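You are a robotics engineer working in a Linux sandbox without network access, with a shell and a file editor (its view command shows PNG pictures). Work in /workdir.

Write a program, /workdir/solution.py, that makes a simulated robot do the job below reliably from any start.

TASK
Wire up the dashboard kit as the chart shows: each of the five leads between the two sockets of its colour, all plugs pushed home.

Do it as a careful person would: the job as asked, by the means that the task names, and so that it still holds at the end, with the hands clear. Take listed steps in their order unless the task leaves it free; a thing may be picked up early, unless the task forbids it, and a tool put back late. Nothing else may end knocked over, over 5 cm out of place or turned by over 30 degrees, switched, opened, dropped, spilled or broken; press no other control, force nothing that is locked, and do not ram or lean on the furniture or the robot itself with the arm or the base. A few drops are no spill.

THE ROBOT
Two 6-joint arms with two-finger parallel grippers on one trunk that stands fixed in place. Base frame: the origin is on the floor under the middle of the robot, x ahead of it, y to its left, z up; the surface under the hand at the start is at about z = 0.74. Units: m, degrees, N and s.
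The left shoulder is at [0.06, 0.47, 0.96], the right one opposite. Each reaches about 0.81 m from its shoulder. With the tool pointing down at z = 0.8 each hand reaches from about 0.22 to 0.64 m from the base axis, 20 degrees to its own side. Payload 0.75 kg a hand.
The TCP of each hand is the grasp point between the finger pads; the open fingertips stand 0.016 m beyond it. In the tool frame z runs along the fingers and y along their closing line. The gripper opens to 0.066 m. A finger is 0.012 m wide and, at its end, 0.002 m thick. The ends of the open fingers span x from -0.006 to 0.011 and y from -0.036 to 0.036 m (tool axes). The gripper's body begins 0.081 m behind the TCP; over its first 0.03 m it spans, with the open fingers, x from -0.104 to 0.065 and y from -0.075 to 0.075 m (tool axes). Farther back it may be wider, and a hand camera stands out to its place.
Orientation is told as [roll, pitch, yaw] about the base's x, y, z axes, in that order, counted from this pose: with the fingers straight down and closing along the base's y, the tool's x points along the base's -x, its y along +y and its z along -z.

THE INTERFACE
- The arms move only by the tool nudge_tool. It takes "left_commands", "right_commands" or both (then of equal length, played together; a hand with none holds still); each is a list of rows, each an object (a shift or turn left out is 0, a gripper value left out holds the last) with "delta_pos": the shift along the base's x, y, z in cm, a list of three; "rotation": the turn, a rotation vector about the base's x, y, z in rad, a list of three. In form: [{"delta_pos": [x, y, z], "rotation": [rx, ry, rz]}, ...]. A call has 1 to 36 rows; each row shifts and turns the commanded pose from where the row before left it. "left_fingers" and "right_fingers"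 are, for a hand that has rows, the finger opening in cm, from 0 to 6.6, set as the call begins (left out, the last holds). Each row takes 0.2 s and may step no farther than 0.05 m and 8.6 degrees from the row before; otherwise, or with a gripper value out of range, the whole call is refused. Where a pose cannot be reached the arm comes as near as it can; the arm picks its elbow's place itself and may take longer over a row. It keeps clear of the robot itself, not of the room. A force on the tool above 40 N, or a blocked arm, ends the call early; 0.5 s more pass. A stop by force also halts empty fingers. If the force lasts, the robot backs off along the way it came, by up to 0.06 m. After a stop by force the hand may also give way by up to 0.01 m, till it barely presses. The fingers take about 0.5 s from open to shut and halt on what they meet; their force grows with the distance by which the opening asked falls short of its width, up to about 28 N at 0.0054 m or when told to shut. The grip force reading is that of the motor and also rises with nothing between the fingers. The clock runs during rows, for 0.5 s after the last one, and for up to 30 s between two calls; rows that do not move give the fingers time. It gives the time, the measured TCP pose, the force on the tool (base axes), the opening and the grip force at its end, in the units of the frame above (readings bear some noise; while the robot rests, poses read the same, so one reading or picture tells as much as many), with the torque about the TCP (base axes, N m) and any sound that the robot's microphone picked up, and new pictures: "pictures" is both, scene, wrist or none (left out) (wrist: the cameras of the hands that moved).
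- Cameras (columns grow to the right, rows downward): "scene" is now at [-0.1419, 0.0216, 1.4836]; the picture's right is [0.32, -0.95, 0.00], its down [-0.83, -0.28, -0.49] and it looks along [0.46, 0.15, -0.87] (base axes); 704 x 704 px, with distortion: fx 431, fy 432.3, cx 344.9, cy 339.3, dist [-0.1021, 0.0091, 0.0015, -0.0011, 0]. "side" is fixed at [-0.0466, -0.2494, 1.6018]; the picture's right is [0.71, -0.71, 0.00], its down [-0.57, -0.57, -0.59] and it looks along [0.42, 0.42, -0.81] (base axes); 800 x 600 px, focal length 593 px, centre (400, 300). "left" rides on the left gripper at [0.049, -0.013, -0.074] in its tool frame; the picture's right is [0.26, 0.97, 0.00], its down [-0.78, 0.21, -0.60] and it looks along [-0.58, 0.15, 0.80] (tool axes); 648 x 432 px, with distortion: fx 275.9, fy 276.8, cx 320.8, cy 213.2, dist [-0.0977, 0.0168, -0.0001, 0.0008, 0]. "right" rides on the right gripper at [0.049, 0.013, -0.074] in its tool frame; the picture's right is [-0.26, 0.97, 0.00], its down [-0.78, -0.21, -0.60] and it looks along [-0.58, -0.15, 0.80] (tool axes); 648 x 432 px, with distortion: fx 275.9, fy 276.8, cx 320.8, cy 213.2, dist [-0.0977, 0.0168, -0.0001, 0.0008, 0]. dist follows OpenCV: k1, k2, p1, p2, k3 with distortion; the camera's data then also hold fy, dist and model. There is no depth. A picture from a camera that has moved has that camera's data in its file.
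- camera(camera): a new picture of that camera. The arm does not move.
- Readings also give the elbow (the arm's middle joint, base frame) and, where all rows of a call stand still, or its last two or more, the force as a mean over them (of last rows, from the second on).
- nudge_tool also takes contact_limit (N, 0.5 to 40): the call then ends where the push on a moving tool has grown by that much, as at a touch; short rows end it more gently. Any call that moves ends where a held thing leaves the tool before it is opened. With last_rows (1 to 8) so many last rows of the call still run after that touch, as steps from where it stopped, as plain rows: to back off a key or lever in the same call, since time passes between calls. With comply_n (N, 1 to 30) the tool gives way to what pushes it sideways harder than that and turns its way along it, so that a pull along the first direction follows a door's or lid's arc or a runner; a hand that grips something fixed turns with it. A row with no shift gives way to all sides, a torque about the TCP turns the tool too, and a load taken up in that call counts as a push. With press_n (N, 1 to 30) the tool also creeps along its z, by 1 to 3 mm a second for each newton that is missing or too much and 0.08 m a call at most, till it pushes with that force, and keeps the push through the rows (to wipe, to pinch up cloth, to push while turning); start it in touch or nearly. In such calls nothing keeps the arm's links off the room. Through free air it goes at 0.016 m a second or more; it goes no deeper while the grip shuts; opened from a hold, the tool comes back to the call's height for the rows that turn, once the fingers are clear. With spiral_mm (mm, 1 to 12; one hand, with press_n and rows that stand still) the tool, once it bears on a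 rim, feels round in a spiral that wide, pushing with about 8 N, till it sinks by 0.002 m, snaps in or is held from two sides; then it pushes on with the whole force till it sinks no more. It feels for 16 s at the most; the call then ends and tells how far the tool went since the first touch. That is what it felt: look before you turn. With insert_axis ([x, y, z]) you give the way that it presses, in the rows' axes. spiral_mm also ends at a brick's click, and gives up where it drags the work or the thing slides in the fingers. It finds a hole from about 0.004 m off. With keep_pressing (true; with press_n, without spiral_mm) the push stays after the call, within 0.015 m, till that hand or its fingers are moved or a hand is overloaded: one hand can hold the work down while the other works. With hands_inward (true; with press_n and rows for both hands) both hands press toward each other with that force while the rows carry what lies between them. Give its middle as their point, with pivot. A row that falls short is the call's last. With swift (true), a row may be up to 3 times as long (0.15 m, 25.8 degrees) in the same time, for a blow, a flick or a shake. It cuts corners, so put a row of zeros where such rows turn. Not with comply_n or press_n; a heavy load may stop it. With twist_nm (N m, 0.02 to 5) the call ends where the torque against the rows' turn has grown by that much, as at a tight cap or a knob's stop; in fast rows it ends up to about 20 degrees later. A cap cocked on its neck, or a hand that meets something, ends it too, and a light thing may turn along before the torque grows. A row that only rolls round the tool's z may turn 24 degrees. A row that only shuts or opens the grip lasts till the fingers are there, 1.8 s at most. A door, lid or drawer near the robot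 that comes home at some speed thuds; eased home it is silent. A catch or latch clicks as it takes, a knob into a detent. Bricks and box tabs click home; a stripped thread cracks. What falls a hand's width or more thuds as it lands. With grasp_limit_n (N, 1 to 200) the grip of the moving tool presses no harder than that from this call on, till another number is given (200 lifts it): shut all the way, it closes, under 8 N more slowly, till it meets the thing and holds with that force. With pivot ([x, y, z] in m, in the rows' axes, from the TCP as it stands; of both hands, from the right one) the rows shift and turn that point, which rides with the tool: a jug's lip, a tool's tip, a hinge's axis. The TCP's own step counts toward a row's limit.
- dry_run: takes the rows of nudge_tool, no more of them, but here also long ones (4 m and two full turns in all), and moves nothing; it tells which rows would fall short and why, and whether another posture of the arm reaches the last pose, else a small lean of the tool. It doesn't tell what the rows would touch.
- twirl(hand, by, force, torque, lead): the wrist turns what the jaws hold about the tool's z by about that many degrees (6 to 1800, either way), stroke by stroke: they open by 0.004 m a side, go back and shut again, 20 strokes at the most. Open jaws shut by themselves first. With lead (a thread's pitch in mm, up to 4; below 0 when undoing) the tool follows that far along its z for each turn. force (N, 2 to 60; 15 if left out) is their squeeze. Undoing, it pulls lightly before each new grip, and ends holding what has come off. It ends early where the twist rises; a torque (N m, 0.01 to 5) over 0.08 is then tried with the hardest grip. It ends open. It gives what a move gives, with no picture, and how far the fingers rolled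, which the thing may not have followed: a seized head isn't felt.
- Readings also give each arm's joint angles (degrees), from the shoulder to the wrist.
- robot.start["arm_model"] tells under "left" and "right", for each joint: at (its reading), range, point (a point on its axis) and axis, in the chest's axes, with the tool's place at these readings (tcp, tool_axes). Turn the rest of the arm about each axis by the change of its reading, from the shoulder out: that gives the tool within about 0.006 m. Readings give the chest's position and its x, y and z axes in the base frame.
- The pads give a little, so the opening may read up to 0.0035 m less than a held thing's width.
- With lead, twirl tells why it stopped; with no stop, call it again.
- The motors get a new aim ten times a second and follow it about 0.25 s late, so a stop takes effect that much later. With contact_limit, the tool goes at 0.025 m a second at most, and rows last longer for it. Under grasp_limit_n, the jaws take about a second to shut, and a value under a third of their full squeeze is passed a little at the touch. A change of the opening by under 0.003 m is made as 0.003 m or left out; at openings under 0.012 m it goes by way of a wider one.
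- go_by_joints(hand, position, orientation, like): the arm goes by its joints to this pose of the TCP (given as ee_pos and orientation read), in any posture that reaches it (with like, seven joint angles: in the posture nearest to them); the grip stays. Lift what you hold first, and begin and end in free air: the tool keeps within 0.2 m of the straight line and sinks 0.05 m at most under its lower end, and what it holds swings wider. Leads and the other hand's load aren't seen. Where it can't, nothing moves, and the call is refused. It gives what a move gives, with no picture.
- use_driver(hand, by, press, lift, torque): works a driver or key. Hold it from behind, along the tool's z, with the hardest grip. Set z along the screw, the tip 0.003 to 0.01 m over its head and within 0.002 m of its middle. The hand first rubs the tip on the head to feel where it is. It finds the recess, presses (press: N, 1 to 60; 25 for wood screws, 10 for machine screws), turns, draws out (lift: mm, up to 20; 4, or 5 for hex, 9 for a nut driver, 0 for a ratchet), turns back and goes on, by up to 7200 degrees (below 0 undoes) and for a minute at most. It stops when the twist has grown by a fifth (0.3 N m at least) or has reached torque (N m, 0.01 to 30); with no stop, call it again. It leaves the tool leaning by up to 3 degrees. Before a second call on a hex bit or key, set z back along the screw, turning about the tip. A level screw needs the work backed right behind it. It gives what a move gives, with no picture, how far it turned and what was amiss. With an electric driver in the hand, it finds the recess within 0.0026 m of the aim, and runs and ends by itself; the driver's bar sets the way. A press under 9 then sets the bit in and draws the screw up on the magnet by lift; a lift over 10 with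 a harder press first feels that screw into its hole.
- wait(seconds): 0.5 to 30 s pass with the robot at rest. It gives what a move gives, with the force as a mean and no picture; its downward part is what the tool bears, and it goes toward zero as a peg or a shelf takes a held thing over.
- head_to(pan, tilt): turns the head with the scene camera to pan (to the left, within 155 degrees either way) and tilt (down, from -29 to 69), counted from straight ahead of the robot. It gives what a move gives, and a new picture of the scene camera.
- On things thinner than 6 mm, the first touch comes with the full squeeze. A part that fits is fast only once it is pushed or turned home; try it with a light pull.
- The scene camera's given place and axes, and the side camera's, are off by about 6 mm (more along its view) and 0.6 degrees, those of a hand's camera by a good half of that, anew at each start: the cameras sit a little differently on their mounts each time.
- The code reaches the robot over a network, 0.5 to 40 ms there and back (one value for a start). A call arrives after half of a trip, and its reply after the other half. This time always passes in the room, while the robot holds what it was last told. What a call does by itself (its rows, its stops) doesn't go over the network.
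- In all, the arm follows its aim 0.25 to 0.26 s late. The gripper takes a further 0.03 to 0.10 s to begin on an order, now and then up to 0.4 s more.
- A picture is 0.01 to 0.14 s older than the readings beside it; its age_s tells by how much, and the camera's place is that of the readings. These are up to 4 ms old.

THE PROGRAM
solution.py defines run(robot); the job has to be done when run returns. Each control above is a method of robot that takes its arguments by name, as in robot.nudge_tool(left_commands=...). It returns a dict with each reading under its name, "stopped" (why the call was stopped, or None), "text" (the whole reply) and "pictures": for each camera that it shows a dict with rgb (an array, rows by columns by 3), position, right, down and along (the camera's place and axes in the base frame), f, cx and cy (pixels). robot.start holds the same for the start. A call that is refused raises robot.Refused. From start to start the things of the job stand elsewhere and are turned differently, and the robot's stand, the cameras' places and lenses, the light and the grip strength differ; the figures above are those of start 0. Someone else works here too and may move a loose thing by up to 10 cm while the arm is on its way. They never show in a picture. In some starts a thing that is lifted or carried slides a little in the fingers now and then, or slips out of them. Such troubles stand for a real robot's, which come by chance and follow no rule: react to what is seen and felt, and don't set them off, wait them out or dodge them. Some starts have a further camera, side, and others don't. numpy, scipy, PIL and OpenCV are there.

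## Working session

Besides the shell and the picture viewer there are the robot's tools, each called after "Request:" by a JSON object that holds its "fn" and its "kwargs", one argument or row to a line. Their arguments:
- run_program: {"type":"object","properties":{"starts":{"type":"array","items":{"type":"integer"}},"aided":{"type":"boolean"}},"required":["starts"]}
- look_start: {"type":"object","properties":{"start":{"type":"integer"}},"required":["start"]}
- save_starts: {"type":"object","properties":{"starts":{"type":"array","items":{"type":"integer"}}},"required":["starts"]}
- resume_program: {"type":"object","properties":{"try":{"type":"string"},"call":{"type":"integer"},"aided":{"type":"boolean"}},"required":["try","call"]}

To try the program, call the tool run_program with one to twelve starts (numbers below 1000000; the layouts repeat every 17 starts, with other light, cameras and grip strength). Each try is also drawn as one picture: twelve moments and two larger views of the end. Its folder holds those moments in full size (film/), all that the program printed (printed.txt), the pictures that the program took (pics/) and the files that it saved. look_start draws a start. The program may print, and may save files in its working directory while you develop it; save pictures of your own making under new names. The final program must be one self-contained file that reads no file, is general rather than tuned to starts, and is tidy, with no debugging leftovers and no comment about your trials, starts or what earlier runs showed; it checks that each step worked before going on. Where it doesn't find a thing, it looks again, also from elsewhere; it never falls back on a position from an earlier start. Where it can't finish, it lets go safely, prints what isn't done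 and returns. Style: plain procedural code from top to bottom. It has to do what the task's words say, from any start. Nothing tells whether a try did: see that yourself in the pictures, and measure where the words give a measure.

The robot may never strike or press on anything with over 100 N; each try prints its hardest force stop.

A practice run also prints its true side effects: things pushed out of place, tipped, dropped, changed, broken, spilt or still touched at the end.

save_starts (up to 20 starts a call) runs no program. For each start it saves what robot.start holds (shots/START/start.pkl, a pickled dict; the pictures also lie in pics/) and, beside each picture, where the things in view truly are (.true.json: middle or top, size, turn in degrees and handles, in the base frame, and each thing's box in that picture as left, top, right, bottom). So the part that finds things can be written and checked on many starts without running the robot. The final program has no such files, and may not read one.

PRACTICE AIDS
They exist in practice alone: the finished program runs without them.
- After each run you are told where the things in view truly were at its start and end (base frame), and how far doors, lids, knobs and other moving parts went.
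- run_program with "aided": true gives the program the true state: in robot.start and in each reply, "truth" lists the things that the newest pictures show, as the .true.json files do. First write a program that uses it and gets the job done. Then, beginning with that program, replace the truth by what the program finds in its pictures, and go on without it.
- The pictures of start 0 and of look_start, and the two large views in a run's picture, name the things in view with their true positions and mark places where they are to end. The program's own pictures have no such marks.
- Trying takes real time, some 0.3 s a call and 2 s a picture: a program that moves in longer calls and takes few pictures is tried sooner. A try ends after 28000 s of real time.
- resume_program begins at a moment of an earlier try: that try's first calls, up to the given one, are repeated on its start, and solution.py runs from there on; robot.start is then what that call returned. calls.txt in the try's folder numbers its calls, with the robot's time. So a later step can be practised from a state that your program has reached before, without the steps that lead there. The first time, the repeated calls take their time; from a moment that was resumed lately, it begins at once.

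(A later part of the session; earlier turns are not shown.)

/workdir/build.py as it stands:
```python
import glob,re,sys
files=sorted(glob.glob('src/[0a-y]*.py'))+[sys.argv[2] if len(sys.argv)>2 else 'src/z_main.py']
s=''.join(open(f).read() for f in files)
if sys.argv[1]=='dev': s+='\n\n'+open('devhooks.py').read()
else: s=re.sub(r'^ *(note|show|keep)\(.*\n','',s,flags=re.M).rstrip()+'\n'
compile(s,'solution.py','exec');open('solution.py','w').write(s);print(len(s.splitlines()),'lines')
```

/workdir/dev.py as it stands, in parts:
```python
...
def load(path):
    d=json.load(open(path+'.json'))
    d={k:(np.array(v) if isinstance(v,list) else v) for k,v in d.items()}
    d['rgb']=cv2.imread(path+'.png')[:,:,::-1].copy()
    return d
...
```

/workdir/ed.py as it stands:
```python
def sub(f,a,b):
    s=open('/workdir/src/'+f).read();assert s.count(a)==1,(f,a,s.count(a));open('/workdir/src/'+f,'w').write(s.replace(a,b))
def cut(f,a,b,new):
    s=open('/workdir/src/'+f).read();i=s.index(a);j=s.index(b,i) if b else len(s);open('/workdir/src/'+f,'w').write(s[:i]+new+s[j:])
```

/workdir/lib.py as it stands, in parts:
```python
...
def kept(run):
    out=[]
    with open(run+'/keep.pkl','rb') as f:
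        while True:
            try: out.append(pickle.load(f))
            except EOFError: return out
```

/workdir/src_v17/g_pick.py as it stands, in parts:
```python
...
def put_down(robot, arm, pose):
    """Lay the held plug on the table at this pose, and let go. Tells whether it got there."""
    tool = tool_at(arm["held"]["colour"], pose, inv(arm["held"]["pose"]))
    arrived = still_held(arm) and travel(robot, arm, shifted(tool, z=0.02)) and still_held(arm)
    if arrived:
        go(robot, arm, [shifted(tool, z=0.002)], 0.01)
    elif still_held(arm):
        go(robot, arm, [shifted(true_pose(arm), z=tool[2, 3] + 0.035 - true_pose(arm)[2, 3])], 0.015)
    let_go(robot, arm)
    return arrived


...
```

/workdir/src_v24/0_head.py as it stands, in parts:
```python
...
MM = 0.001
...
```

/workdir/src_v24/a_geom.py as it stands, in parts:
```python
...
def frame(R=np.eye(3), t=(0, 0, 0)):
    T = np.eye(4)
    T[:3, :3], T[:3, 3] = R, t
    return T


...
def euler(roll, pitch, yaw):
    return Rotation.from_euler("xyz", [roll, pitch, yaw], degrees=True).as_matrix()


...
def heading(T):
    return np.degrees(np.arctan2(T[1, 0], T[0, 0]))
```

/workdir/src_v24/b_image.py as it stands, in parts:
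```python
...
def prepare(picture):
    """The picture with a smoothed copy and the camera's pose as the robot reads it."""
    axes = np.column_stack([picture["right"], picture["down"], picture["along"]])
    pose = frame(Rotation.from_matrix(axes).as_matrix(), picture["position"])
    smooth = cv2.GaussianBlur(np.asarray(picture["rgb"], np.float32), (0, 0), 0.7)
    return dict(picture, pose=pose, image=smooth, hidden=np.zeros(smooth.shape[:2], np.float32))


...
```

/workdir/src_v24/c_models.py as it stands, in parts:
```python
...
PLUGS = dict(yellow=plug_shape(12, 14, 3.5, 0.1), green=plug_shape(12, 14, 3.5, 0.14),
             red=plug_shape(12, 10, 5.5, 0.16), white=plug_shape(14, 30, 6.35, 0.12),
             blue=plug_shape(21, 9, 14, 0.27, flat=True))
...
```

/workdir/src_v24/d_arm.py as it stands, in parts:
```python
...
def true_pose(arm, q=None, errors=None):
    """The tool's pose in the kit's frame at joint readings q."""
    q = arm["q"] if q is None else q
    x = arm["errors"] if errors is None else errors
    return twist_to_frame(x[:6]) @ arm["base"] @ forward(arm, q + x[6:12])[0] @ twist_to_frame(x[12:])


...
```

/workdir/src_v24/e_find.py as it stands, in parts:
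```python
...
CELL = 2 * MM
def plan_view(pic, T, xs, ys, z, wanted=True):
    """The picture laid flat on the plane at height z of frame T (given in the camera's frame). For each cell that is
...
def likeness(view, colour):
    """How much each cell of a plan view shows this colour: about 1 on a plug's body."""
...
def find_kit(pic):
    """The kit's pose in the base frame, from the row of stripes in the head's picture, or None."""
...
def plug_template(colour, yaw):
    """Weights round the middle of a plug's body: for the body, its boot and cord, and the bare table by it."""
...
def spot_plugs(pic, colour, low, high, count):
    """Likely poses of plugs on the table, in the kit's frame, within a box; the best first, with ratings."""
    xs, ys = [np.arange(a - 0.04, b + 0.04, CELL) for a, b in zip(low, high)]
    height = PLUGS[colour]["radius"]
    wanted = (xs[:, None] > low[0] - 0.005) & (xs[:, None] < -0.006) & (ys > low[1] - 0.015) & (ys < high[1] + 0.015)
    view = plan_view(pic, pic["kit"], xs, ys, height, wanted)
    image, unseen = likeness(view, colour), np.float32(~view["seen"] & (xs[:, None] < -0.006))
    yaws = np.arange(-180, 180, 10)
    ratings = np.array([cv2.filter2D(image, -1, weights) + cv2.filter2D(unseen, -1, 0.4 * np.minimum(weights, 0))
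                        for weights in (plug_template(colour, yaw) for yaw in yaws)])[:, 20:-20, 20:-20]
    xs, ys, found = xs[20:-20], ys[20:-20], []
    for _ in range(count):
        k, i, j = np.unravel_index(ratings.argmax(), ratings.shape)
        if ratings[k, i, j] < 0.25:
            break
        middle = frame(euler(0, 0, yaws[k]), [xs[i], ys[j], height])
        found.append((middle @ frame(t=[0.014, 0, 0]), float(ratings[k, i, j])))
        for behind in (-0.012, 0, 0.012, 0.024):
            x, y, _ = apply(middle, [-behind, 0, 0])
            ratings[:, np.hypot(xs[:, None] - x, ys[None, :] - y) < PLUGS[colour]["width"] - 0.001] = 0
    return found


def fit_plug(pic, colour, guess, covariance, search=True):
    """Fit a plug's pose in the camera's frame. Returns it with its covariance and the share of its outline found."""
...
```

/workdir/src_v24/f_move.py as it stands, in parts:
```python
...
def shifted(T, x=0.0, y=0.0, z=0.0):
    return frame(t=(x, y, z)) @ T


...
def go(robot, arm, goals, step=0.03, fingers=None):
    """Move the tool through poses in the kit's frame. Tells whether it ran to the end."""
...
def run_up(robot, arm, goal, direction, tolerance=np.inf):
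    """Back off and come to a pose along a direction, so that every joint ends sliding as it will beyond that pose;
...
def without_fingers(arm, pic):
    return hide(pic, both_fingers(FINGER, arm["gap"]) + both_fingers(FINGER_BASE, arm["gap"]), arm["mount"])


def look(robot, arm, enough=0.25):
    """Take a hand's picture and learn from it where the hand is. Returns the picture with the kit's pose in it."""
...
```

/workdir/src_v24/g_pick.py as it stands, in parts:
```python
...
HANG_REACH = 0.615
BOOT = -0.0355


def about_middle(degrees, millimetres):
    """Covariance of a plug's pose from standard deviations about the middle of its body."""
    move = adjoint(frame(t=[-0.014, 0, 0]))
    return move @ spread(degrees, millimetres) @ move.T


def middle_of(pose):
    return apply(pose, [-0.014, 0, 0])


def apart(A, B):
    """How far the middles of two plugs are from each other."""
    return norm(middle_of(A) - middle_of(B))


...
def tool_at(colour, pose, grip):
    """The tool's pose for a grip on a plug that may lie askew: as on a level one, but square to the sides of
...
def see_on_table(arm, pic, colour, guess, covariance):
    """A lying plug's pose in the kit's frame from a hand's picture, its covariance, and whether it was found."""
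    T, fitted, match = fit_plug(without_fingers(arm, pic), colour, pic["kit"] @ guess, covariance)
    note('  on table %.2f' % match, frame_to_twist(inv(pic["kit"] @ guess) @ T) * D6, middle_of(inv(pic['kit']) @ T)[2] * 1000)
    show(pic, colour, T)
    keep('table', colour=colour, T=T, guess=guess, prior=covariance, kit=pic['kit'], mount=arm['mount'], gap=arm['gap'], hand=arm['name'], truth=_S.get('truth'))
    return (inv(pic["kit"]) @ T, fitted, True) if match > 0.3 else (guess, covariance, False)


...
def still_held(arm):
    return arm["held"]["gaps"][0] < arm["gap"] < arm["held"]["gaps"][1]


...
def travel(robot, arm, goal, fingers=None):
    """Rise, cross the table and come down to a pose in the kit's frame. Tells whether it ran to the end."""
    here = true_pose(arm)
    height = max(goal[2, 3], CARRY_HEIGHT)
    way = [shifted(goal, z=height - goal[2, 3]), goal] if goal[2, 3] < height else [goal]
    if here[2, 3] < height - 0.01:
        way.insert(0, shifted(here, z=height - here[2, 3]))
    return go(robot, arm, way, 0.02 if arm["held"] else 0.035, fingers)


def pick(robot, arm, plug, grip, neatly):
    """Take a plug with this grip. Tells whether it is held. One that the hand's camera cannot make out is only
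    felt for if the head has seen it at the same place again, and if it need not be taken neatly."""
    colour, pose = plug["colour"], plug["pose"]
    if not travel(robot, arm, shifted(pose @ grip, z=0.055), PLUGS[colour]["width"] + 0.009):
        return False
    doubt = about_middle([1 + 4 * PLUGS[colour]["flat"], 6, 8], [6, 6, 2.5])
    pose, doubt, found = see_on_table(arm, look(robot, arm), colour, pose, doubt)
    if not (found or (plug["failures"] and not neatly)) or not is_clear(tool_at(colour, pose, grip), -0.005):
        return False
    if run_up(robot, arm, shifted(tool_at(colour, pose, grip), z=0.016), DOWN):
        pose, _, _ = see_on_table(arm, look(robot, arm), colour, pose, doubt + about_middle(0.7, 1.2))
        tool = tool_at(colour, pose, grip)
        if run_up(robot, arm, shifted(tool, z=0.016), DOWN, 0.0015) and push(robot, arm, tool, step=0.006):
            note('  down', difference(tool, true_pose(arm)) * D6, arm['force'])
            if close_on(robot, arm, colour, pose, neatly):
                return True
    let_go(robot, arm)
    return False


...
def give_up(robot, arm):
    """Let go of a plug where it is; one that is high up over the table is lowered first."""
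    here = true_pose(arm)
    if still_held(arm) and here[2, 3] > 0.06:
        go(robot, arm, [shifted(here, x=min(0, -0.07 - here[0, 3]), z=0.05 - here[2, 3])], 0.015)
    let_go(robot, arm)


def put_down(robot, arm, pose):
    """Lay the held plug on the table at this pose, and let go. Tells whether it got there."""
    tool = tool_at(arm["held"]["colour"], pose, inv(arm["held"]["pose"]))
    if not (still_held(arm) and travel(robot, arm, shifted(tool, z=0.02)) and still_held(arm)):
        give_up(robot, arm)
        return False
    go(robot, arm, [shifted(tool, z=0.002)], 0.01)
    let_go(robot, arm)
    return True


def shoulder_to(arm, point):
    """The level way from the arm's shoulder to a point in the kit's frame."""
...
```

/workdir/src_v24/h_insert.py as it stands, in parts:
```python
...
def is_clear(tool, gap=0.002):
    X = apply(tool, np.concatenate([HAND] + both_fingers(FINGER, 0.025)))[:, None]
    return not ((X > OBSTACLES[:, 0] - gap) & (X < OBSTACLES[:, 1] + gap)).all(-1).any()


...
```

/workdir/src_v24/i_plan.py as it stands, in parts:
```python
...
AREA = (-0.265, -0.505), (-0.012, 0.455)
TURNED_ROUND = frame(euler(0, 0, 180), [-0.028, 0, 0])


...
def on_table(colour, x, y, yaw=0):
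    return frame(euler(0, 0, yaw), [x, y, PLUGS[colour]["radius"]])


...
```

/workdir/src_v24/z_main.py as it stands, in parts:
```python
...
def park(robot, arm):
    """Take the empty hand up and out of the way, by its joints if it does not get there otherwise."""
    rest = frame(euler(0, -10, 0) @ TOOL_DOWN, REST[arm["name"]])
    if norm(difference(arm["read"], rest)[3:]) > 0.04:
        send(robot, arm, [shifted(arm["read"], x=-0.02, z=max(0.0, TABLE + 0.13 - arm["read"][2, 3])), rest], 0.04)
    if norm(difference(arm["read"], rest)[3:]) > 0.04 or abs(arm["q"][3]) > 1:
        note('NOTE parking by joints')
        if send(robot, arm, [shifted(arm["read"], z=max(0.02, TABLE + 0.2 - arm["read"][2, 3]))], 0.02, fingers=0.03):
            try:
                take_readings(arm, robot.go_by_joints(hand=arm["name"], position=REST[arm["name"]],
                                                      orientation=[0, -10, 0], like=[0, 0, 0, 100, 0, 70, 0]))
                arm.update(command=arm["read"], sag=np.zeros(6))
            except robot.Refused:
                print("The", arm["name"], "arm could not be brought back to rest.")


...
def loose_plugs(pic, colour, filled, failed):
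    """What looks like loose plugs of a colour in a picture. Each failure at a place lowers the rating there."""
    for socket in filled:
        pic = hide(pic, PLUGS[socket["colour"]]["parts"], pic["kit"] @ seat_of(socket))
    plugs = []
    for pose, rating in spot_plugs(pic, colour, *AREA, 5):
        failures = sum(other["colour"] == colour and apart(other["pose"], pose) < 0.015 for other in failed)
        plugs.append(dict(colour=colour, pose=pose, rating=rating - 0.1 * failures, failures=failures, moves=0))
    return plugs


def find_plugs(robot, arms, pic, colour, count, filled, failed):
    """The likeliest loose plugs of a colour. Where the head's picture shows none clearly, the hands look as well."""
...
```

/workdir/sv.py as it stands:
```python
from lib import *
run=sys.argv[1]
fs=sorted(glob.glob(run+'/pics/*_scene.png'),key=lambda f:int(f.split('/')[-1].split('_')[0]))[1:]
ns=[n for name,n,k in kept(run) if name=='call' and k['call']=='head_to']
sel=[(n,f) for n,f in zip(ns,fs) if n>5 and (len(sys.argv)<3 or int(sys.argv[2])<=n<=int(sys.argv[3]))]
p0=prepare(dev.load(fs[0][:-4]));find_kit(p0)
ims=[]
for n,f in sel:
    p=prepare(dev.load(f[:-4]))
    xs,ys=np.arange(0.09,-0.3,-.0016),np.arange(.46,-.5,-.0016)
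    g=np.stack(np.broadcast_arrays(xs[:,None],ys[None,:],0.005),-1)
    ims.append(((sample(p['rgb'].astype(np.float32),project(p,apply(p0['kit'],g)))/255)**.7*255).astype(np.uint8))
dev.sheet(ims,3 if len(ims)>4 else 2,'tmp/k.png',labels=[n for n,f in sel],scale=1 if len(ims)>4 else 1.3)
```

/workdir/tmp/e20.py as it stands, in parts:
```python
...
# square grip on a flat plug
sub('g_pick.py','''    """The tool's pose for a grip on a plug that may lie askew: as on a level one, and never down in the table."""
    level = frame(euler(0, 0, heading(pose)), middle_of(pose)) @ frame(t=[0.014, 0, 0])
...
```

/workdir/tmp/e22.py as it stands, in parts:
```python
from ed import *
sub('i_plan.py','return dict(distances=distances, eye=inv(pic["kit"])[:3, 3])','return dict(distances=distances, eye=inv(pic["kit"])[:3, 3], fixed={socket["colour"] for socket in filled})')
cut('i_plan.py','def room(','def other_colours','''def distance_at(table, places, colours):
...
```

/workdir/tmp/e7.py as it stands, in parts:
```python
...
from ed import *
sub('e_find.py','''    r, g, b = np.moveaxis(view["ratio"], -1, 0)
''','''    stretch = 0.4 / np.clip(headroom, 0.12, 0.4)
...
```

View /workdir/tmp/k.png

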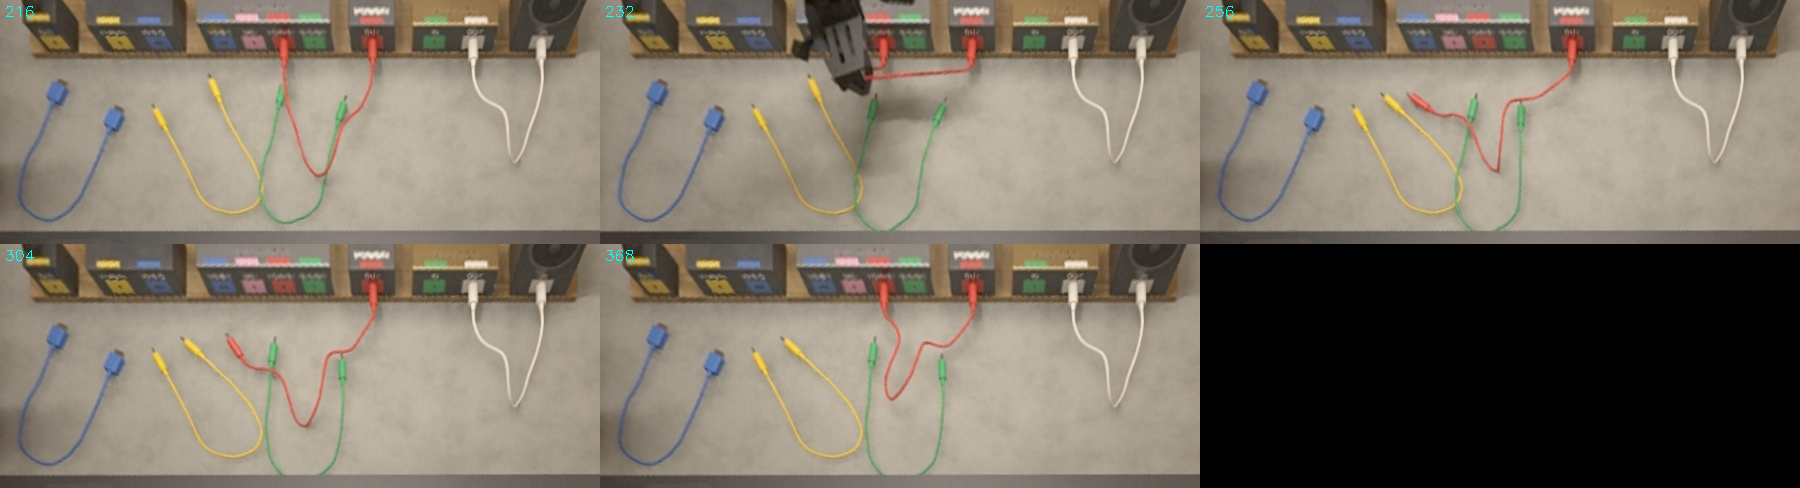

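View /workdir/tmp/k2.png

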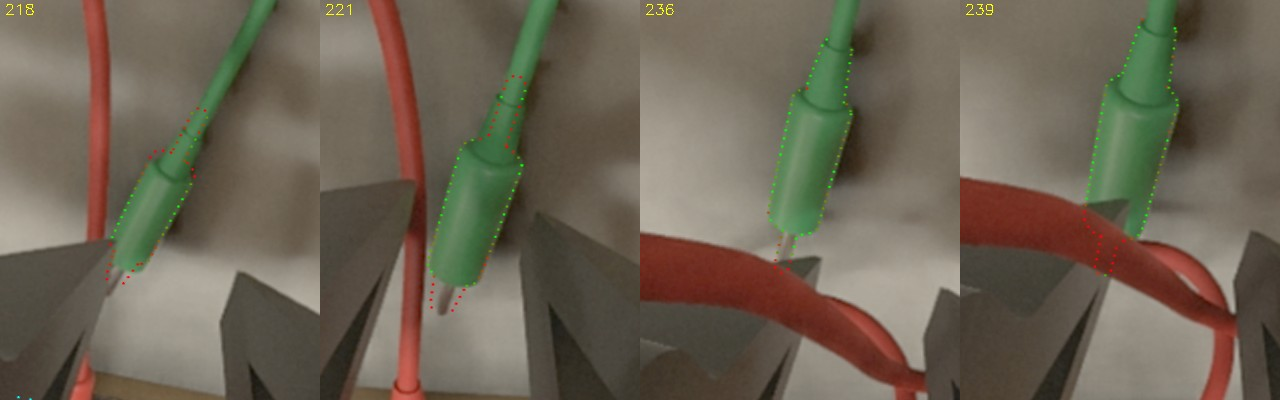

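```bash
cd /workdir && cat > tmp/dirs.py <<'E'
from lib import *
import re
exec(open('src/z_main.py').read())
for run in sys.argv[1:]:
    fs=sorted(glob.glob(run+'/pics/*_scene.png'),key=lambda f:int(f.split('/')[-1].split('_')[0]))[1:]
    ns=[n for name,n,k in kept(run) if name=='call' and k['call']=='head_to']
    at=dict(zip(ns,fs))
    for l in open(run+'/out.txt'):
        w=l.split()
        if len(w)>2 and w[1]=='SURVEY' and int(w[0]) in at:
            for c,x,y,h,r in re.findall(r"'(\w+) (-?\d+) (-?\d+) (-?\d+) \((-?[\d.]+)\)'",l):
                if abs(int(h))>90:
                    pic=prepare(dev.load(at[int(w[0])][:-4]));find_kit(pic)
                    m=middle_of(on_table(c,int(x)*MM,int(y)*MM,int(h)))
                    xs,ys=[np.arange(a-0.06,a+0.06,CELL) for a in m[:2]]
                    view=plan_view(pic,pic['kit'],xs,ys,PLUGS[c]['radius'],(xs[:,None]<-0.006)&(ys<9));im=likeness(view,c)
                    R={yaw:cv2.filter2D(im,-1,plug_template(c,yaw))[24:37,24:37].max() for yaw in range(-180,180,10)}
                    opp=max(R[(int(h)+d+360)%360-180] for d in (-20,-10,0,10,20))
                    print(run[5:],w[0],c,x,y,h,r,'same %.2f opposite %.2f'%(R[(int(h)+180)%360-180],opp),flush=True)
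E
./py tmp/dirs.py runs/019* runs/02[1-4]* 2>&1 | grep -v 019_start304
```

```text
019_start301 197 green -171 -103 -180 0.68 same 0.68 opposite 0.46
019_start302 120 white -161 -219 170 0.88 same 1.04 opposite 0.69
019_start302 218 green -91 13 -180 1.05 same 1.11 opposite 1.19
019_start306 165 white -133 -393 -100 1.90 same 1.91 opposite 1.52
019_start307 153 white -129 -393 -100 1.82 same 1.81 opposite 1.48
019_start310 355 yellow -192 122 160 0.52 same 0.53 opposite 0.40
019_start310 370 yellow -192 122 160 0.52 same 0.52 opposite 0.40
021_start317 164 white -135 -397 -100 1.60 same 1.57 opposite 1.30
021_start319 213 green -89 13 -180 0.98 same 1.04 opposite 1.08
021_start323 136 white -166 -124 -110 1.40 same 1.39 opposite 1.32
021_start323 151 white -142 -162 160 1.39 same 1.40 opposite 1.21
022_start317 162 white -137 -395 -100 1.61 same 1.60 opposite 1.29
023_start330 181 white -141 -397 -100 1.83 same 1.82 opposite 1.48
023_start333 211 white -24 -376 110 1.15 same 1.51 opposite 1.34
023_start334 292 green -179 -105 -180 0.62 same 0.62 opposite 0.43
023_start335 94 red -39 -219 -100 0.74 same 0.74 opposite 0.61
024_start402 153 white -137 -397 -100 1.90 same 1.88 opposite 1.54
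024_start402 220 green -112 -64 -160 0.62 same 0.83 opposite 0.43
024_start404 216 green -87 13 -180 1.08 same 1.13 opposite 1.23
024_start406 163 white -127 -393 -100 1.82 same 1.80 opposite 1.50
024_start408 173 white -135 -395 -100 1.91 same 1.91 opposite 1.55
024_start411 366 yellow -147 -15 -180 0.46 same 0.66 opposite 0.35
024_start411 381 yellow -179 -49 -180 0.53 same 0.60 opposite 0.23
```

```bash
cd /workdir && cat lib.py; ls tmp/*.py; ls runs/024_start404/pics | head -8
```

```text
import glob,pickle,json,sys,time,os
import dev,viz
exec(compile(''.join(open(f).read() for f in sorted(glob.glob('/workdir/src/[0a-y]*.py'))),'all','exec'))
np.set_printoptions(precision=2,suppress=True,linewidth=200)
D6=np.array([57.3,57.3,57.3,1e3,1e3,1e3])
def replies(run,h):
    L=pickle.load(open(run+'/log.pkl','rb'))
    L=[x[1] if isinstance(x,tuple) else x for x in L]
    fs=sorted(glob.glob(f'{run}/pics/*_{h}.png'));out=[];k=0
    for r in L:
        if h+'_ee_pos' not in r: continue
        f=None
        if h in r.get('pictures',{}): f=fs[k][:-4];k+=1
        out.append((r,f))
    return out
def getpic(p):
    pic=prepare(dev.load(p['file']));pic.update(p);hide_fingers(pic,p['mount'],p['gap']);return pic
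def outl(pic):
    e=cv2.morphologyEx((pic['hidden']>.5).astype(np.uint8),cv2.MORPH_GRADIENT,np.ones((2,2)));return np.argwhere(e)[::3,::-1].astype(float)
def truth_plugs(d):
    d=d if isinstance(d,list) else d['things']
    out=[]
    for t in d:
        if 'plug' in t['name']:
            c=t['name'].split()[0];R=euler(0,t.get('tilt',90)-90,t['yaw']+90);L=t['size'][2]
            out.append((c,frame(R,t['centre'])@frame(t=[L/2-PLUGS[c]['pin'],0,0])))
    return out
def note(*a): pass
def show(*a): pass
def keep(*a,**k): pass
def kept(run):
    out=[]
    with open(run+'/keep.pkl','rb') as f:
        while True:
            try: out.append(pickle.load(f))
            except EOFError: return out
tmp/an2.py
tmp/bias.py
tmp/calls.py
tmp/cross.py
tmp/crossview.py
tmp/dirs.py
tmp/e1.py
tmp/e18.py
tmp/e2.py
tmp/e20.py
tmp/e22.py
tmp/e3.py
tmp/e4.py
tmp/e5.py
tmp/e6.py
tmp/e7.py
tmp/e8.py
tmp/e9.py
tmp/ev.py
tmp/faults.py
tmp/fm.py
tmp/force_hook.py
tmp/hand.py
tmp/hang.py
tmp/kitview.py
tmp/lay.py
tmp/m1.py
tmp/mkresume.py
tmp/replan.py
tmp/sheet.py
tmp/tp.py
tmp/tq.py
tmp/w1.py
tmp/way.py
000_left.json
000_left.png
000_right.json
000_right.png
000_scene.json
000_scene.png
000_side.json
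000_side.png
```

```bash
cd /workdir && cat > tmp/flip.py <<'E'
from lib import *
for run in sys.argv[1:]:
    K=kept(run);at={}
    for h in ('left','right'):
        fs=sorted(glob.glob(run+f'/pics/*_{h}.png'),key=lambda f:int(f.split('/')[-1].split('_')[0]))[1:]
        ns=[n for name,n,k in K if name=='call' and k['call']=='camera' and k['args']['camera']==h]
        at.update(zip(ns,fs))
    for name,n,k in K:
        if name=='table' and k['prior'][2,2]>np.radians(7.9)**2:
            pic=dict(prepare(dev.load(at[n][:-4])),kit=k['kit']);pic=without_fingers(k,pic);c=k['colour']
            doubt=about_middle([1+4*PLUGS[c]['flat'],6,8],[6,6,2.5])
            a=fit_plug(pic,c,k['kit']@k['guess'],doubt)[2];b=fit_plug(pic,c,k['kit']@k['guess']@TURNED_ROUND,doubt)[2]
            print('%.2f'%(b-a),run[5:],n,c,'%.0f %.2f %.2f'%(heading(k['guess']),a,b),flush=True)
E
nproc; ls -d runs/024* runs/023* runs/019_start302 runs/021_start319 runs/021_start323 | timeout 560 xargs -P 4 -n 2 ./py tmp/flip.py > tmp/flip.txt; wc -l tmp/flip.txt; sort -n -r tmp/flip.txt | head -24
```

```text
2
296 tmp/flip.txt
0.35 024_start404 218 green -180 0.37 0.73
0.08 023_start334 16 red -20 0.11 0.18
0.04 024_start403 213 green 10 0.23 0.27
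0.03 023_start335 16 red -10 0.00 0.03
0.01 024_start406 165 white -100 0.57 0.58
0.01 023_start331 135 red 10 0.35 0.35
-0.00 021_start323 138 white -110 0.40 0.40
-0.01 024_start400 162 white -60 0.54 0.53
-0.01 023_start330 183 white -100 0.60 0.59
-0.02 024_start401 213 white -60 0.60 0.58
-0.02 023_start335 471 red 130 0.15 0.13
-0.02 023_start333 33 red -30 0.02 0.00
-0.03 023_start333 213 white 90 0.55 0.52
-0.04 024_start404 174 white -60 0.60 0.56
-0.04 023_start334 242 white -60 0.54 0.50
-0.04 023_start333 69 white 30 0.59 0.55
-0.04 023_start333 288 white -30 0.63 0.58
-0.04 023_start332 431 blue 60 0.07 0.03
-0.04 021_start323 153 white 160 0.46 0.41
-0.06 024_start411 162 white -60 0.62 0.56
-0.06 024_start405 155 white -60 0.67 0.60
-0.07 024_start408 130 white -10 0.61 0.53
-0.08 024_start401 65 red 20 0.61 0.53
-0.08 023_start332 247 white -60 0.61 0.53
```

```bash
cd /workdir && PYTHONPATH=. python - <<'E'
from ed import *
sub('i_plan.py','''TURNED_ROUND = frame(euler(0, 0, 180), [-0.028, 0, 0])
''','')
sub('g_pick.py','''BOOT = -0.0355
''','''BOOT = -0.0355
TURNED_ROUND = frame(euler(0, 0, 180), [-0.028, 0, 0])
''')
sub('g_pick.py','''    """A lying plug's pose in the kit's frame from a hand's picture, its covariance, and whether it was found."""''','''    """A lying plug's pose in the kit's frame from a hand's picture, its covariance, and the share of it found."""''')
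sub('g_pick.py','''    return (inv(pic["kit"]) @ T, fitted, True) if match > 0.3 else (guess, covariance, False)''','''    return (inv(pic["kit"]) @ T, fitted, match) if match > 0.3 else (guess, covariance, match)''')
cut('g_pick.py','''    doubt = about_middle([1 + 4 * PLUGS''','''    if run_up(robot, arm, shifted(tool_at''','''    pic, doubt = look(robot, arm), about_middle([1 + 4 * PLUGS[colour]["flat"], 6, 8], [6, 6, 2.5])
    other_way = see_on_table(arm, pic, colour, pose @ TURNED_ROUND, doubt)[2]
    pose, doubt, match = see_on_table(arm, pic, colour, pose, doubt)
    plug["reversed"] = other_way > max(match + 0.15, 0.4)
    unseen = match <= 0.3 and (neatly or not plug["failures"])
    if plug["reversed"] or unseen or not is_clear(tool_at(colour, pose, grip), -0.005):
        return False
''')
sub('g_pick.py','0.02 if arm["held"] else 0.035','0.02 if arm["held"] else 0.025')
cut('g_pick.py','def put_down(','''    go(robot, arm, [shifted(tool, z=0.002)]''','''def put_down(robot, arm, pose):
    """Lay the held plug on the table at this pose, and let go. Tells whether it got there.
    A hand that is held up on the way goes back the way it came, which frees it of a cord it has caught."""
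    start, tool = true_pose(arm), tool_at(arm["held"]["colour"], pose, inv(arm["held"]["pose"]))
    if not still_held(arm):
        give_up(robot, arm)
        return False
    if not (travel(robot, arm, shifted(tool, z=0.02)) and still_held(arm)):
        travel(robot, arm, shifted(start, z=0.005))
        give_up(robot, arm)
        return False
''')
sub('z_main.py','rest], 0.04)','rest], 0.025)')
sub('z_main.py','''    """What looks like loose plugs of a colour in a picture. Each failure at a place lowers the rating there."""''','''    """What looks like loose plugs of a colour in a picture. Each failure at a place lowers the rating there,
    and a plug that a hand has seen to lie the other way round is taken to do so."""''')
cut('z_main.py','''        failures = sum(other["colour"]''','''    return plugs


def find_plugs''','''        misses = [other for other in failed if other["colour"] == colour and apart(other["pose"], pose) < 0.015]
        if any(other.get("reversed") and other["pose"][:3, 0] @ pose[:3, 0] > 0 for other in misses):
            pose = pose @ TURNED_ROUND
        plugs.append(dict(colour=colour, pose=pose, rating=rating - 0.1 * len(misses), failures=len(misses), moves=0))
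''')
sub('e_find.py','''    xs, ys, found = xs[20:-20], ys[20:-20], []''','''    ratings[np.abs(yaws) > 120] -= 0.12
    xs, ys, found = xs[20:-20], ys[20:-20], []''')
sub('e_find.py','''    """Likely poses of plugs on the table, in the kit's frame, within a box; the best first, with ratings."""''','''    """Likely poses of plugs on the table, in the kit's frame, within a box; the best first, with ratings.
    In doubt, a plug is taken to point towards the kit."""''')
E
sed -n '/^def pick/,/^def shoulder_to/p' src/g_pick.py; awk '$1>=444 && $1<=462' runs/024_start406/out.txt | cut -c1-150; python build.py dev
```

```text
def pick(robot, arm, plug, grip, neatly):
    """Take a plug with this grip. Tells whether it is held. One that the hand's camera cannot make out is only
    felt for if the head has seen it at the same place again, and if it need not be taken neatly."""
    colour, pose = plug["colour"], plug["pose"]
    if not travel(robot, arm, shifted(pose @ grip, z=0.055), PLUGS[colour]["width"] + 0.009):
        return False
    pic, doubt = look(robot, arm), about_middle([1 + 4 * PLUGS[colour]["flat"], 6, 8], [6, 6, 2.5])
    other_way = see_on_table(arm, pic, colour, pose @ TURNED_ROUND, doubt)[2]
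    pose, doubt, match = see_on_table(arm, pic, colour, pose, doubt)
    plug["reversed"] = other_way > max(match + 0.15, 0.4)
    unseen = match <= 0.3 and (neatly or not plug["failures"])
    if plug["reversed"] or unseen or not is_clear(tool_at(colour, pose, grip), -0.005):
        return False
    if run_up(robot, arm, shifted(tool_at(colour, pose, grip), z=0.016), DOWN):
        pose, _, _ = see_on_table(arm, look(robot, arm), colour, pose, doubt + about_middle(0.7, 1.2))
        tool = tool_at(colour, pose, grip)
        if run_up(robot, arm, shifted(tool, z=0.016), DOWN, 0.0015) and push(robot, arm, tool, step=0.006):
            note('  down', difference(tool, true_pose(arm)) * D6, arm['force'])
            if close_on(robot, arm, colour, pose, neatly):
                return True
    let_go(robot, arm)
    return False


def let_go(robot, arm):
    """Open the fingers if they are shut, and lift the hand."""
    if arm["held"]:
        set_fingers(robot, arm, max(arm["gap"], PLUGS[arm["held"]["colour"]]["width"]) + 0.01)
        arm["held"] = None
    go(robot, arm, [shifted(true_pose(arm), x=-0.005, z=0.05)], 0.015)


def give_up(robot, arm):
    """Let go of a plug where it is; one that is high up over the table is lowered first."""
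    here = true_pose(arm)
    if still_held(arm) and here[2, 3] > 0.06:
        go(robot, arm, [shifted(here, x=min(0, -0.07 - here[0, 3]), z=0.05 - here[2, 3])], 0.015)
    let_go(robot, arm)


def put_down(robot, arm, pose):
    """Lay the held plug on the table at this pose, and let go. Tells whether it got there.
    A hand that is held up on the way goes back the way it came, which frees it of a cord it has caught."""
    start, tool = true_pose(arm), tool_at(arm["held"]["colour"], pose, inv(arm["held"]["pose"]))
    if not still_held(arm):
        give_up(robot, arm)
        return False
    if not (travel(robot, arm, shifted(tool, z=0.02)) and still_held(arm)):
        travel(robot, arm, shifted(start, z=0.005))
        give_up(robot, arm)
        return False
    go(robot, arm, [shifted(tool, z=0.002)], 0.01)
    let_go(robot, arm)
    return True


def shoulder_to(arm, point):
444 SURVEY ['yellow -59 259 -10 (1.33)']
444 PLUG yellow [-59.2 258.6] 0.253 left 15 0 None
445   go left [-77.8 261.8  73.2] err [ 0.3 -0.4  0.  -0.8  1.   4.4] [-4.2  0.8  2.6]
446   kit 0.69 [-0.3 -0.1 -0.1  0.5  0.4 -0.5]
446   on table 0.71 [ 0.1  1.4  0.7 -0.  -0.2 -2. ] 4.293608109631345
448   run_up err [-0.   0.   0.   0.1 -1.2 -1.6] [ 0.6 -0.6  0.2  9.  -4.   2.2]
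449   kit 0.64 [ 0.1  0.1 -0.1  0.5 -0.3  0.3]
449   on table 0.68 [-0.2 -0.4 -0.  -0.8 -0.1  1.3] 5.505342407128318
451   run_up err [ 0.1 -0.4  0.3  0.4  0.3  0.1] [ 0.5 -0.3 -0.   8.7 -4.2  2.1]
452   down [ 0.1  0.3 -0.1 -1.6 -0.2  0.8] [ 1.3 -0.8  2.4]
453   closed 0.0105 [ 0.   4.2  0.  -5.4  0.  -0. ]
454   go left [-59.9 253.   48.8] err [ 0.5  0.3 -0.2  0.6  0.2 -0.7] [ 0.3 -0.2  3.3]
455   kit 0.63 [-0.   0.1  0.1  0.1 -0.   0.1]
455   held 0.60 [ 0.  -6.  -0.7  0.2 -0.3  1.5]
455  try [0.  0.5]
455   no way to go in like that [ -1.1 170.3   0.1 -23.9   0.  -27.3]
456   go left [-79.2 253.2  48.1] err [-0.1 -0.5  0.2  3.4 -1.2  1.1] [ 5.4  0.5 -3.3]
457   go left [-148.6  235.    40.4] err [ 0.3 -0.1 -0.1 -1.   0.6  2.4] [1.4 0.8 2.4]
458   go left [-148.6  235.    22.4] err [ 0.3 -0.2 -0.2 -1.  -0.6  0.5] [1.3 0.  1.8]
460   go left [-156.3  233.8   71.1] err [-0.1  0.2 -0.2 -1.9 -0.5  1.3] [ 3.3 -1.1 -4.1]
460 RESULT False
462 SURVEY ['yellow -134 218 -40 (1.10)']
462 MOVE yellow [-134.3  218. ] [-54. 250.] left 0.0
1501 lines
```

```bash
cd /workdir && PYTHONPATH=. python - <<'E'
from ed import *
cut('g_pick.py','''    if not still_held(arm):
        give_up(robot, arm)
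        return False
    if not (travel''','''    go(robot, arm, [shifted(tool, z=0.002)]''','''    arrived = still_held(arm) and travel(robot, arm, shifted(tool, z=0.02))
    if still_held(arm) and not arrived:
        travel(robot, arm, shifted(start, z=0.005))
    if not (arrived and still_held(arm)):
        give_up(robot, arm)
        return False
''')
E
cat tmp/mkresume.py; sed -n '210,220p' runs/024_start404/calls.txt | cut -c1-100
```

```text
import pickle,sys
st=pickle.load(open('shots/0/start.pkl','rb'))
import json
am=json.loads(json.dumps(st['arm_model'],default=lambda x:x.tolist()))
open('solution.py','a').write('''

_new_arm = new_arm
def new_arm(start, name):
    if 'arm_model' not in start: start = dict(start, arm_model=%r)
    return _new_arm(start, name)
_wire = wire_up
def wire_up(robot, arms, filled, home):
    for s in SOCKETS:
        if s['colour'] != 'pink' and round(s['y']*1000) not in %r:
            filled.append(s); home.append(s)
    _wire(robot, arms, filled, home)
''' % (am,[int(x) for x in sys.argv[1:]]))
210 326.3 s camera
211 327.8 s nudge_tool
212 329.3 s nudge_tool
213 330.4 s nudge_tool
214 330.4 s camera
215 333.0 s nudge_tool
216 334.0 s head_to
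217 339.5 s nudge_tool
218 339.6 s camera
219 341.1 s nudge_tool
220 342.9 s nudge_tool
```

```bash
cd /workdir && cat > tmp/revhook.py <<'E'

STEPS = 3
_spot = spot_plugs
def spot_plugs(pic, colour, low, high, count):
    wrong = on_table('green', -0.087, 0.013, 180)
    return [(wrong if colour == 'green' and apart(p, wrong) < 0.02 else p, r) for p, r in _spot(pic, colour, low, high, count)]
E
python build.py dev && python tmp/mkresume.py -47 -232 93 193 253 353 && cat tmp/revhook.py >> solution.py
```

```text
1500 lines
```

Request:
{"fn": "resume_program", "kwargs": {
  "try": "024_start404",
  "call": 215
}}

```text
start 404: the program ran to its end; ended at 471 s after 74 calls; force stops 0; side effects: none; picture: runs/025_start404/film.png
truly, at the start (base frame, m): yellow patch lead middle [0.318, 0.307, 0.743]; yellow lead plug middle [0.4, 0.405, 0.746], turned -62.0 degrees; yellow lead plug middle [0.446, 0.317, 0.746], turned -68.0 degrees; blue patch lead middle [0.312, 0.573, 0.743]; blue lead plug middle [0.438, 0.568, 0.746], turned -115.0 degrees; blue lead plug middle [0.396, 0.478, 0.746], turned -115.0 degrees; green patch lead middle [0.309, 0.192, 0.744]; green lead plug middle [0.438, 0.21, 0.746], turned -103.0 degrees; green lead plug middle [0.411, 0.114, 0.746], turned -107.0 degrees; red patch lead middle [0.3, -0.124, 0.743]; red lead plug middle [0.424, -0.098, 0.746], turned -101.0 degrees; red lead plug middle [0.405, -0.196, 0.746], turned -101.0 degrees; white patch lead middle [0.282, 0.027, 0.743]; white lead plug middle [0.4, 0.072, 0.747], turned -93.0 degrees; white lead plug middle [0.396, -0.028, 0.747], turned -93.0 degrees
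truly, at the end (base frame, m): yellow patch lead middle [0.318, 0.307, 0.743]; yellow lead plug middle [0.4, 0.405, 0.746], turned -62.0 degrees; yellow lead plug middle [0.446, 0.317, 0.746], turned -68.0 degrees; blue patch lead middle [0.312, 0.573, 0.743]; blue lead plug middle [0.438, 0.568, 0.746], turned -115.0 degrees; blue lead plug middle [0.396, 0.478, 0.746], turned -115.0 degrees; green patch lead middle [0.33, 0.108, 0.768]; green lead plug middle [0.368, -0.012, 0.746], turned 49.0 degrees; green lead plug middle [0.486, 0.153, 0.772], turned -90.0 degrees; red patch lead middle [0.373, 0.14, 0.769]; red lead plug middle [0.484, 0.063, 0.772], turned -91.0 degrees; red lead plug middle [0.484, 0.2, 0.772], turned 91.0 degrees; white patch lead middle [0.383, -0.151, 0.771]; white lead plug middle [0.494, -0.197, 0.772], turned 91.0 degrees; white lead plug middle [0.494, -0.092, 0.772], turned -90.0 degrees
Not done: the lead(s) green, blue, yellow.
```

```bash
cd /workdir && grep -E "SURVEY|MOVE|PLUG|RESULT|STOP|on table" runs/025_start404/out.txt | cut -c1-140; cat >> solution.py <<'E'

_see = see_on_table
def see_on_table(arm, pic, colour, guess, covariance):
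    r = _see(arm, pic, colour, guess, covariance)
    return (*r[:2], min(r[2], 0.39))
E
```

```text
 12 SURVEY ['green -72 -92 -20 (1.41)', 'green -87 13 180 (1.07)']
 12 MOVE green [-87.  13.] [-174.   10.] left 40.0
 14   on table 0.70 [  0.   -1.2 -13.6  12.9  -4.1  -1.8] 4.087637281633161
 14   on table 0.34 [ -0.1   0.2 -12.1 -10.   -2.4  -2.3] 3.7957250029727923
 14 RESULT False
 16 SURVEY ['green -72 -92 -20 (1.41)', 'green -59 13 -0 (0.97)']
 16 MOVE green [-71.8 -91.8] [-54. -50.] left 0.0
 18   on table 0.40 [ 0.1 -8.8  2.6  0.9 -0.5 -1.7] 2.2548953973924344
 18   on table 0.67 [-0.2 -1.4  2.7 -3.5  1.7 -2.5] 3.0889777791573487
 21   on table 0.69 [-0.1  0.6 -0.  -0.6  0.1  0.8] 4.073473735249435
 31 RESULT True
 33 SURVEY ['green -53 -53 0 (1.49)', 'green -59 13 -0 (0.96)']
 33 PLUG green [-53. -53.] -0.047 left 20 0 [-129. -217.]
 35   on table 0.37 [  0.1 -11.5   3.4  -0.5  -0.2  -0. ] 3.1357266137199087
 35   on table 0.71 [ 0.   0.7  0.8 -2.   1.3 -2.1] 4.062413051728799
 38   on table 0.67 [ 0.  -0.6 -0.  -0.3  0.   0.7] 4.595934712316321
 73 RESULT True
```

Request:
{"fn": "resume_program", "kwargs": {
  "try": "024_start404",
  "call": 215
}}

```text
start 404: the program ran to its end; ended at 493 s after 85 calls; force stops 0; side effects: none; picture: runs/026_start404/film.png
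truly, at the start (base frame, m): yellow patch lead middle [0.318, 0.307, 0.743]; yellow lead plug middle [0.4, 0.405, 0.746], turned -62.0 degrees; yellow lead plug middle [0.446, 0.317, 0.746], turned -68.0 degrees; blue patch lead middle [0.312, 0.573, 0.743]; blue lead plug middle [0.438, 0.568, 0.746], turned -115.0 degrees; blue lead plug middle [0.396, 0.478, 0.746], turned -115.0 degrees; green patch lead middle [0.309, 0.192, 0.744]; green lead plug middle [0.438, 0.21, 0.746], turned -103.0 degrees; green lead plug middle [0.411, 0.114, 0.746], turned -107.0 degrees; red patch lead middle [0.3, -0.124, 0.743]; red lead plug middle [0.424, -0.098, 0.746], turned -101.0 degrees; red lead plug middle [0.405, -0.196, 0.746], turned -101.0 degrees; white patch lead middle [0.282, 0.027, 0.743]; white lead plug middle [0.4, 0.072, 0.747], turned -93.0 degrees; white lead plug middle [0.396, -0.028, 0.747], turned -93.0 degrees
truly, at the end (base frame, m): yellow patch lead middle [0.318, 0.307, 0.743]; yellow lead plug middle [0.4, 0.405, 0.746], turned -62.0 degrees; yellow lead plug middle [0.446, 0.317, 0.746], turned -67.0 degrees; blue patch lead middle [0.312, 0.573, 0.743]; blue lead plug middle [0.438, 0.568, 0.746], turned -115.0 degrees; blue lead plug middle [0.396, 0.478, 0.746], turned -115.0 degrees; green patch lead middle [0.321, 0.147, 0.75]; green lead plug middle [0.486, 0.153, 0.772], turned -90.0 degrees; green lead plug middle [0.346, 0.031, 0.746], turned -123.0 degrees; red patch lead middle [0.374, 0.144, 0.767]; red lead plug middle [0.484, 0.063, 0.772], turned -91.0 degrees; red lead plug middle [0.483, 0.2, 0.771], turned 87.0 degrees; white patch lead middle [0.383, -0.151, 0.771]; white lead plug middle [0.494, -0.197, 0.772],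 turned 91.0 degrees; white lead plug middle [0.494, -0.092, 0.772], turned -90.0 degrees
Not done: the lead(s) green, blue, yellow.
```

```bash
cd /workdir && grep -E "SURVEY|MOVE|PLUG|RESULT|STOP|closed|NOTE" runs/026_start404/out.txt | cut -c1-140; ./py sv.py runs/026_start404
```

```text
 12 SURVEY ['green -72 -92 -20 (1.41)', 'green -87 13 180 (1.07)']
 12 MOVE green [-87.  13.] [-174.   10.] left 40.0
 21   closed 0.0105 [  20.4   -0.  -178.9   -0.2  -31.6    2. ]
 25 RESULT True
 27 SURVEY ['green -180 -21 -120 (1.40)', 'green -75 -90 -30 (1.25)']
 27 MOVE green [-180.   -21.1] [-84.  40.] left 0.0
 36   closed 0.0105 [ 0.  -0.   0.   0.   0.   3.2]
 40 RESULT True
 42 SURVEY ['green -78 -84 -20 (1.40)', 'green -77 43 0 (1.39)']
 42 PLUG green [-77.  43.] -0.047 left 20 0 [-129. -217.]
 51   closed 0.0105 [ 0.  -0.6  0.  -3.   0.   1.3]
 84 RESULT True
```

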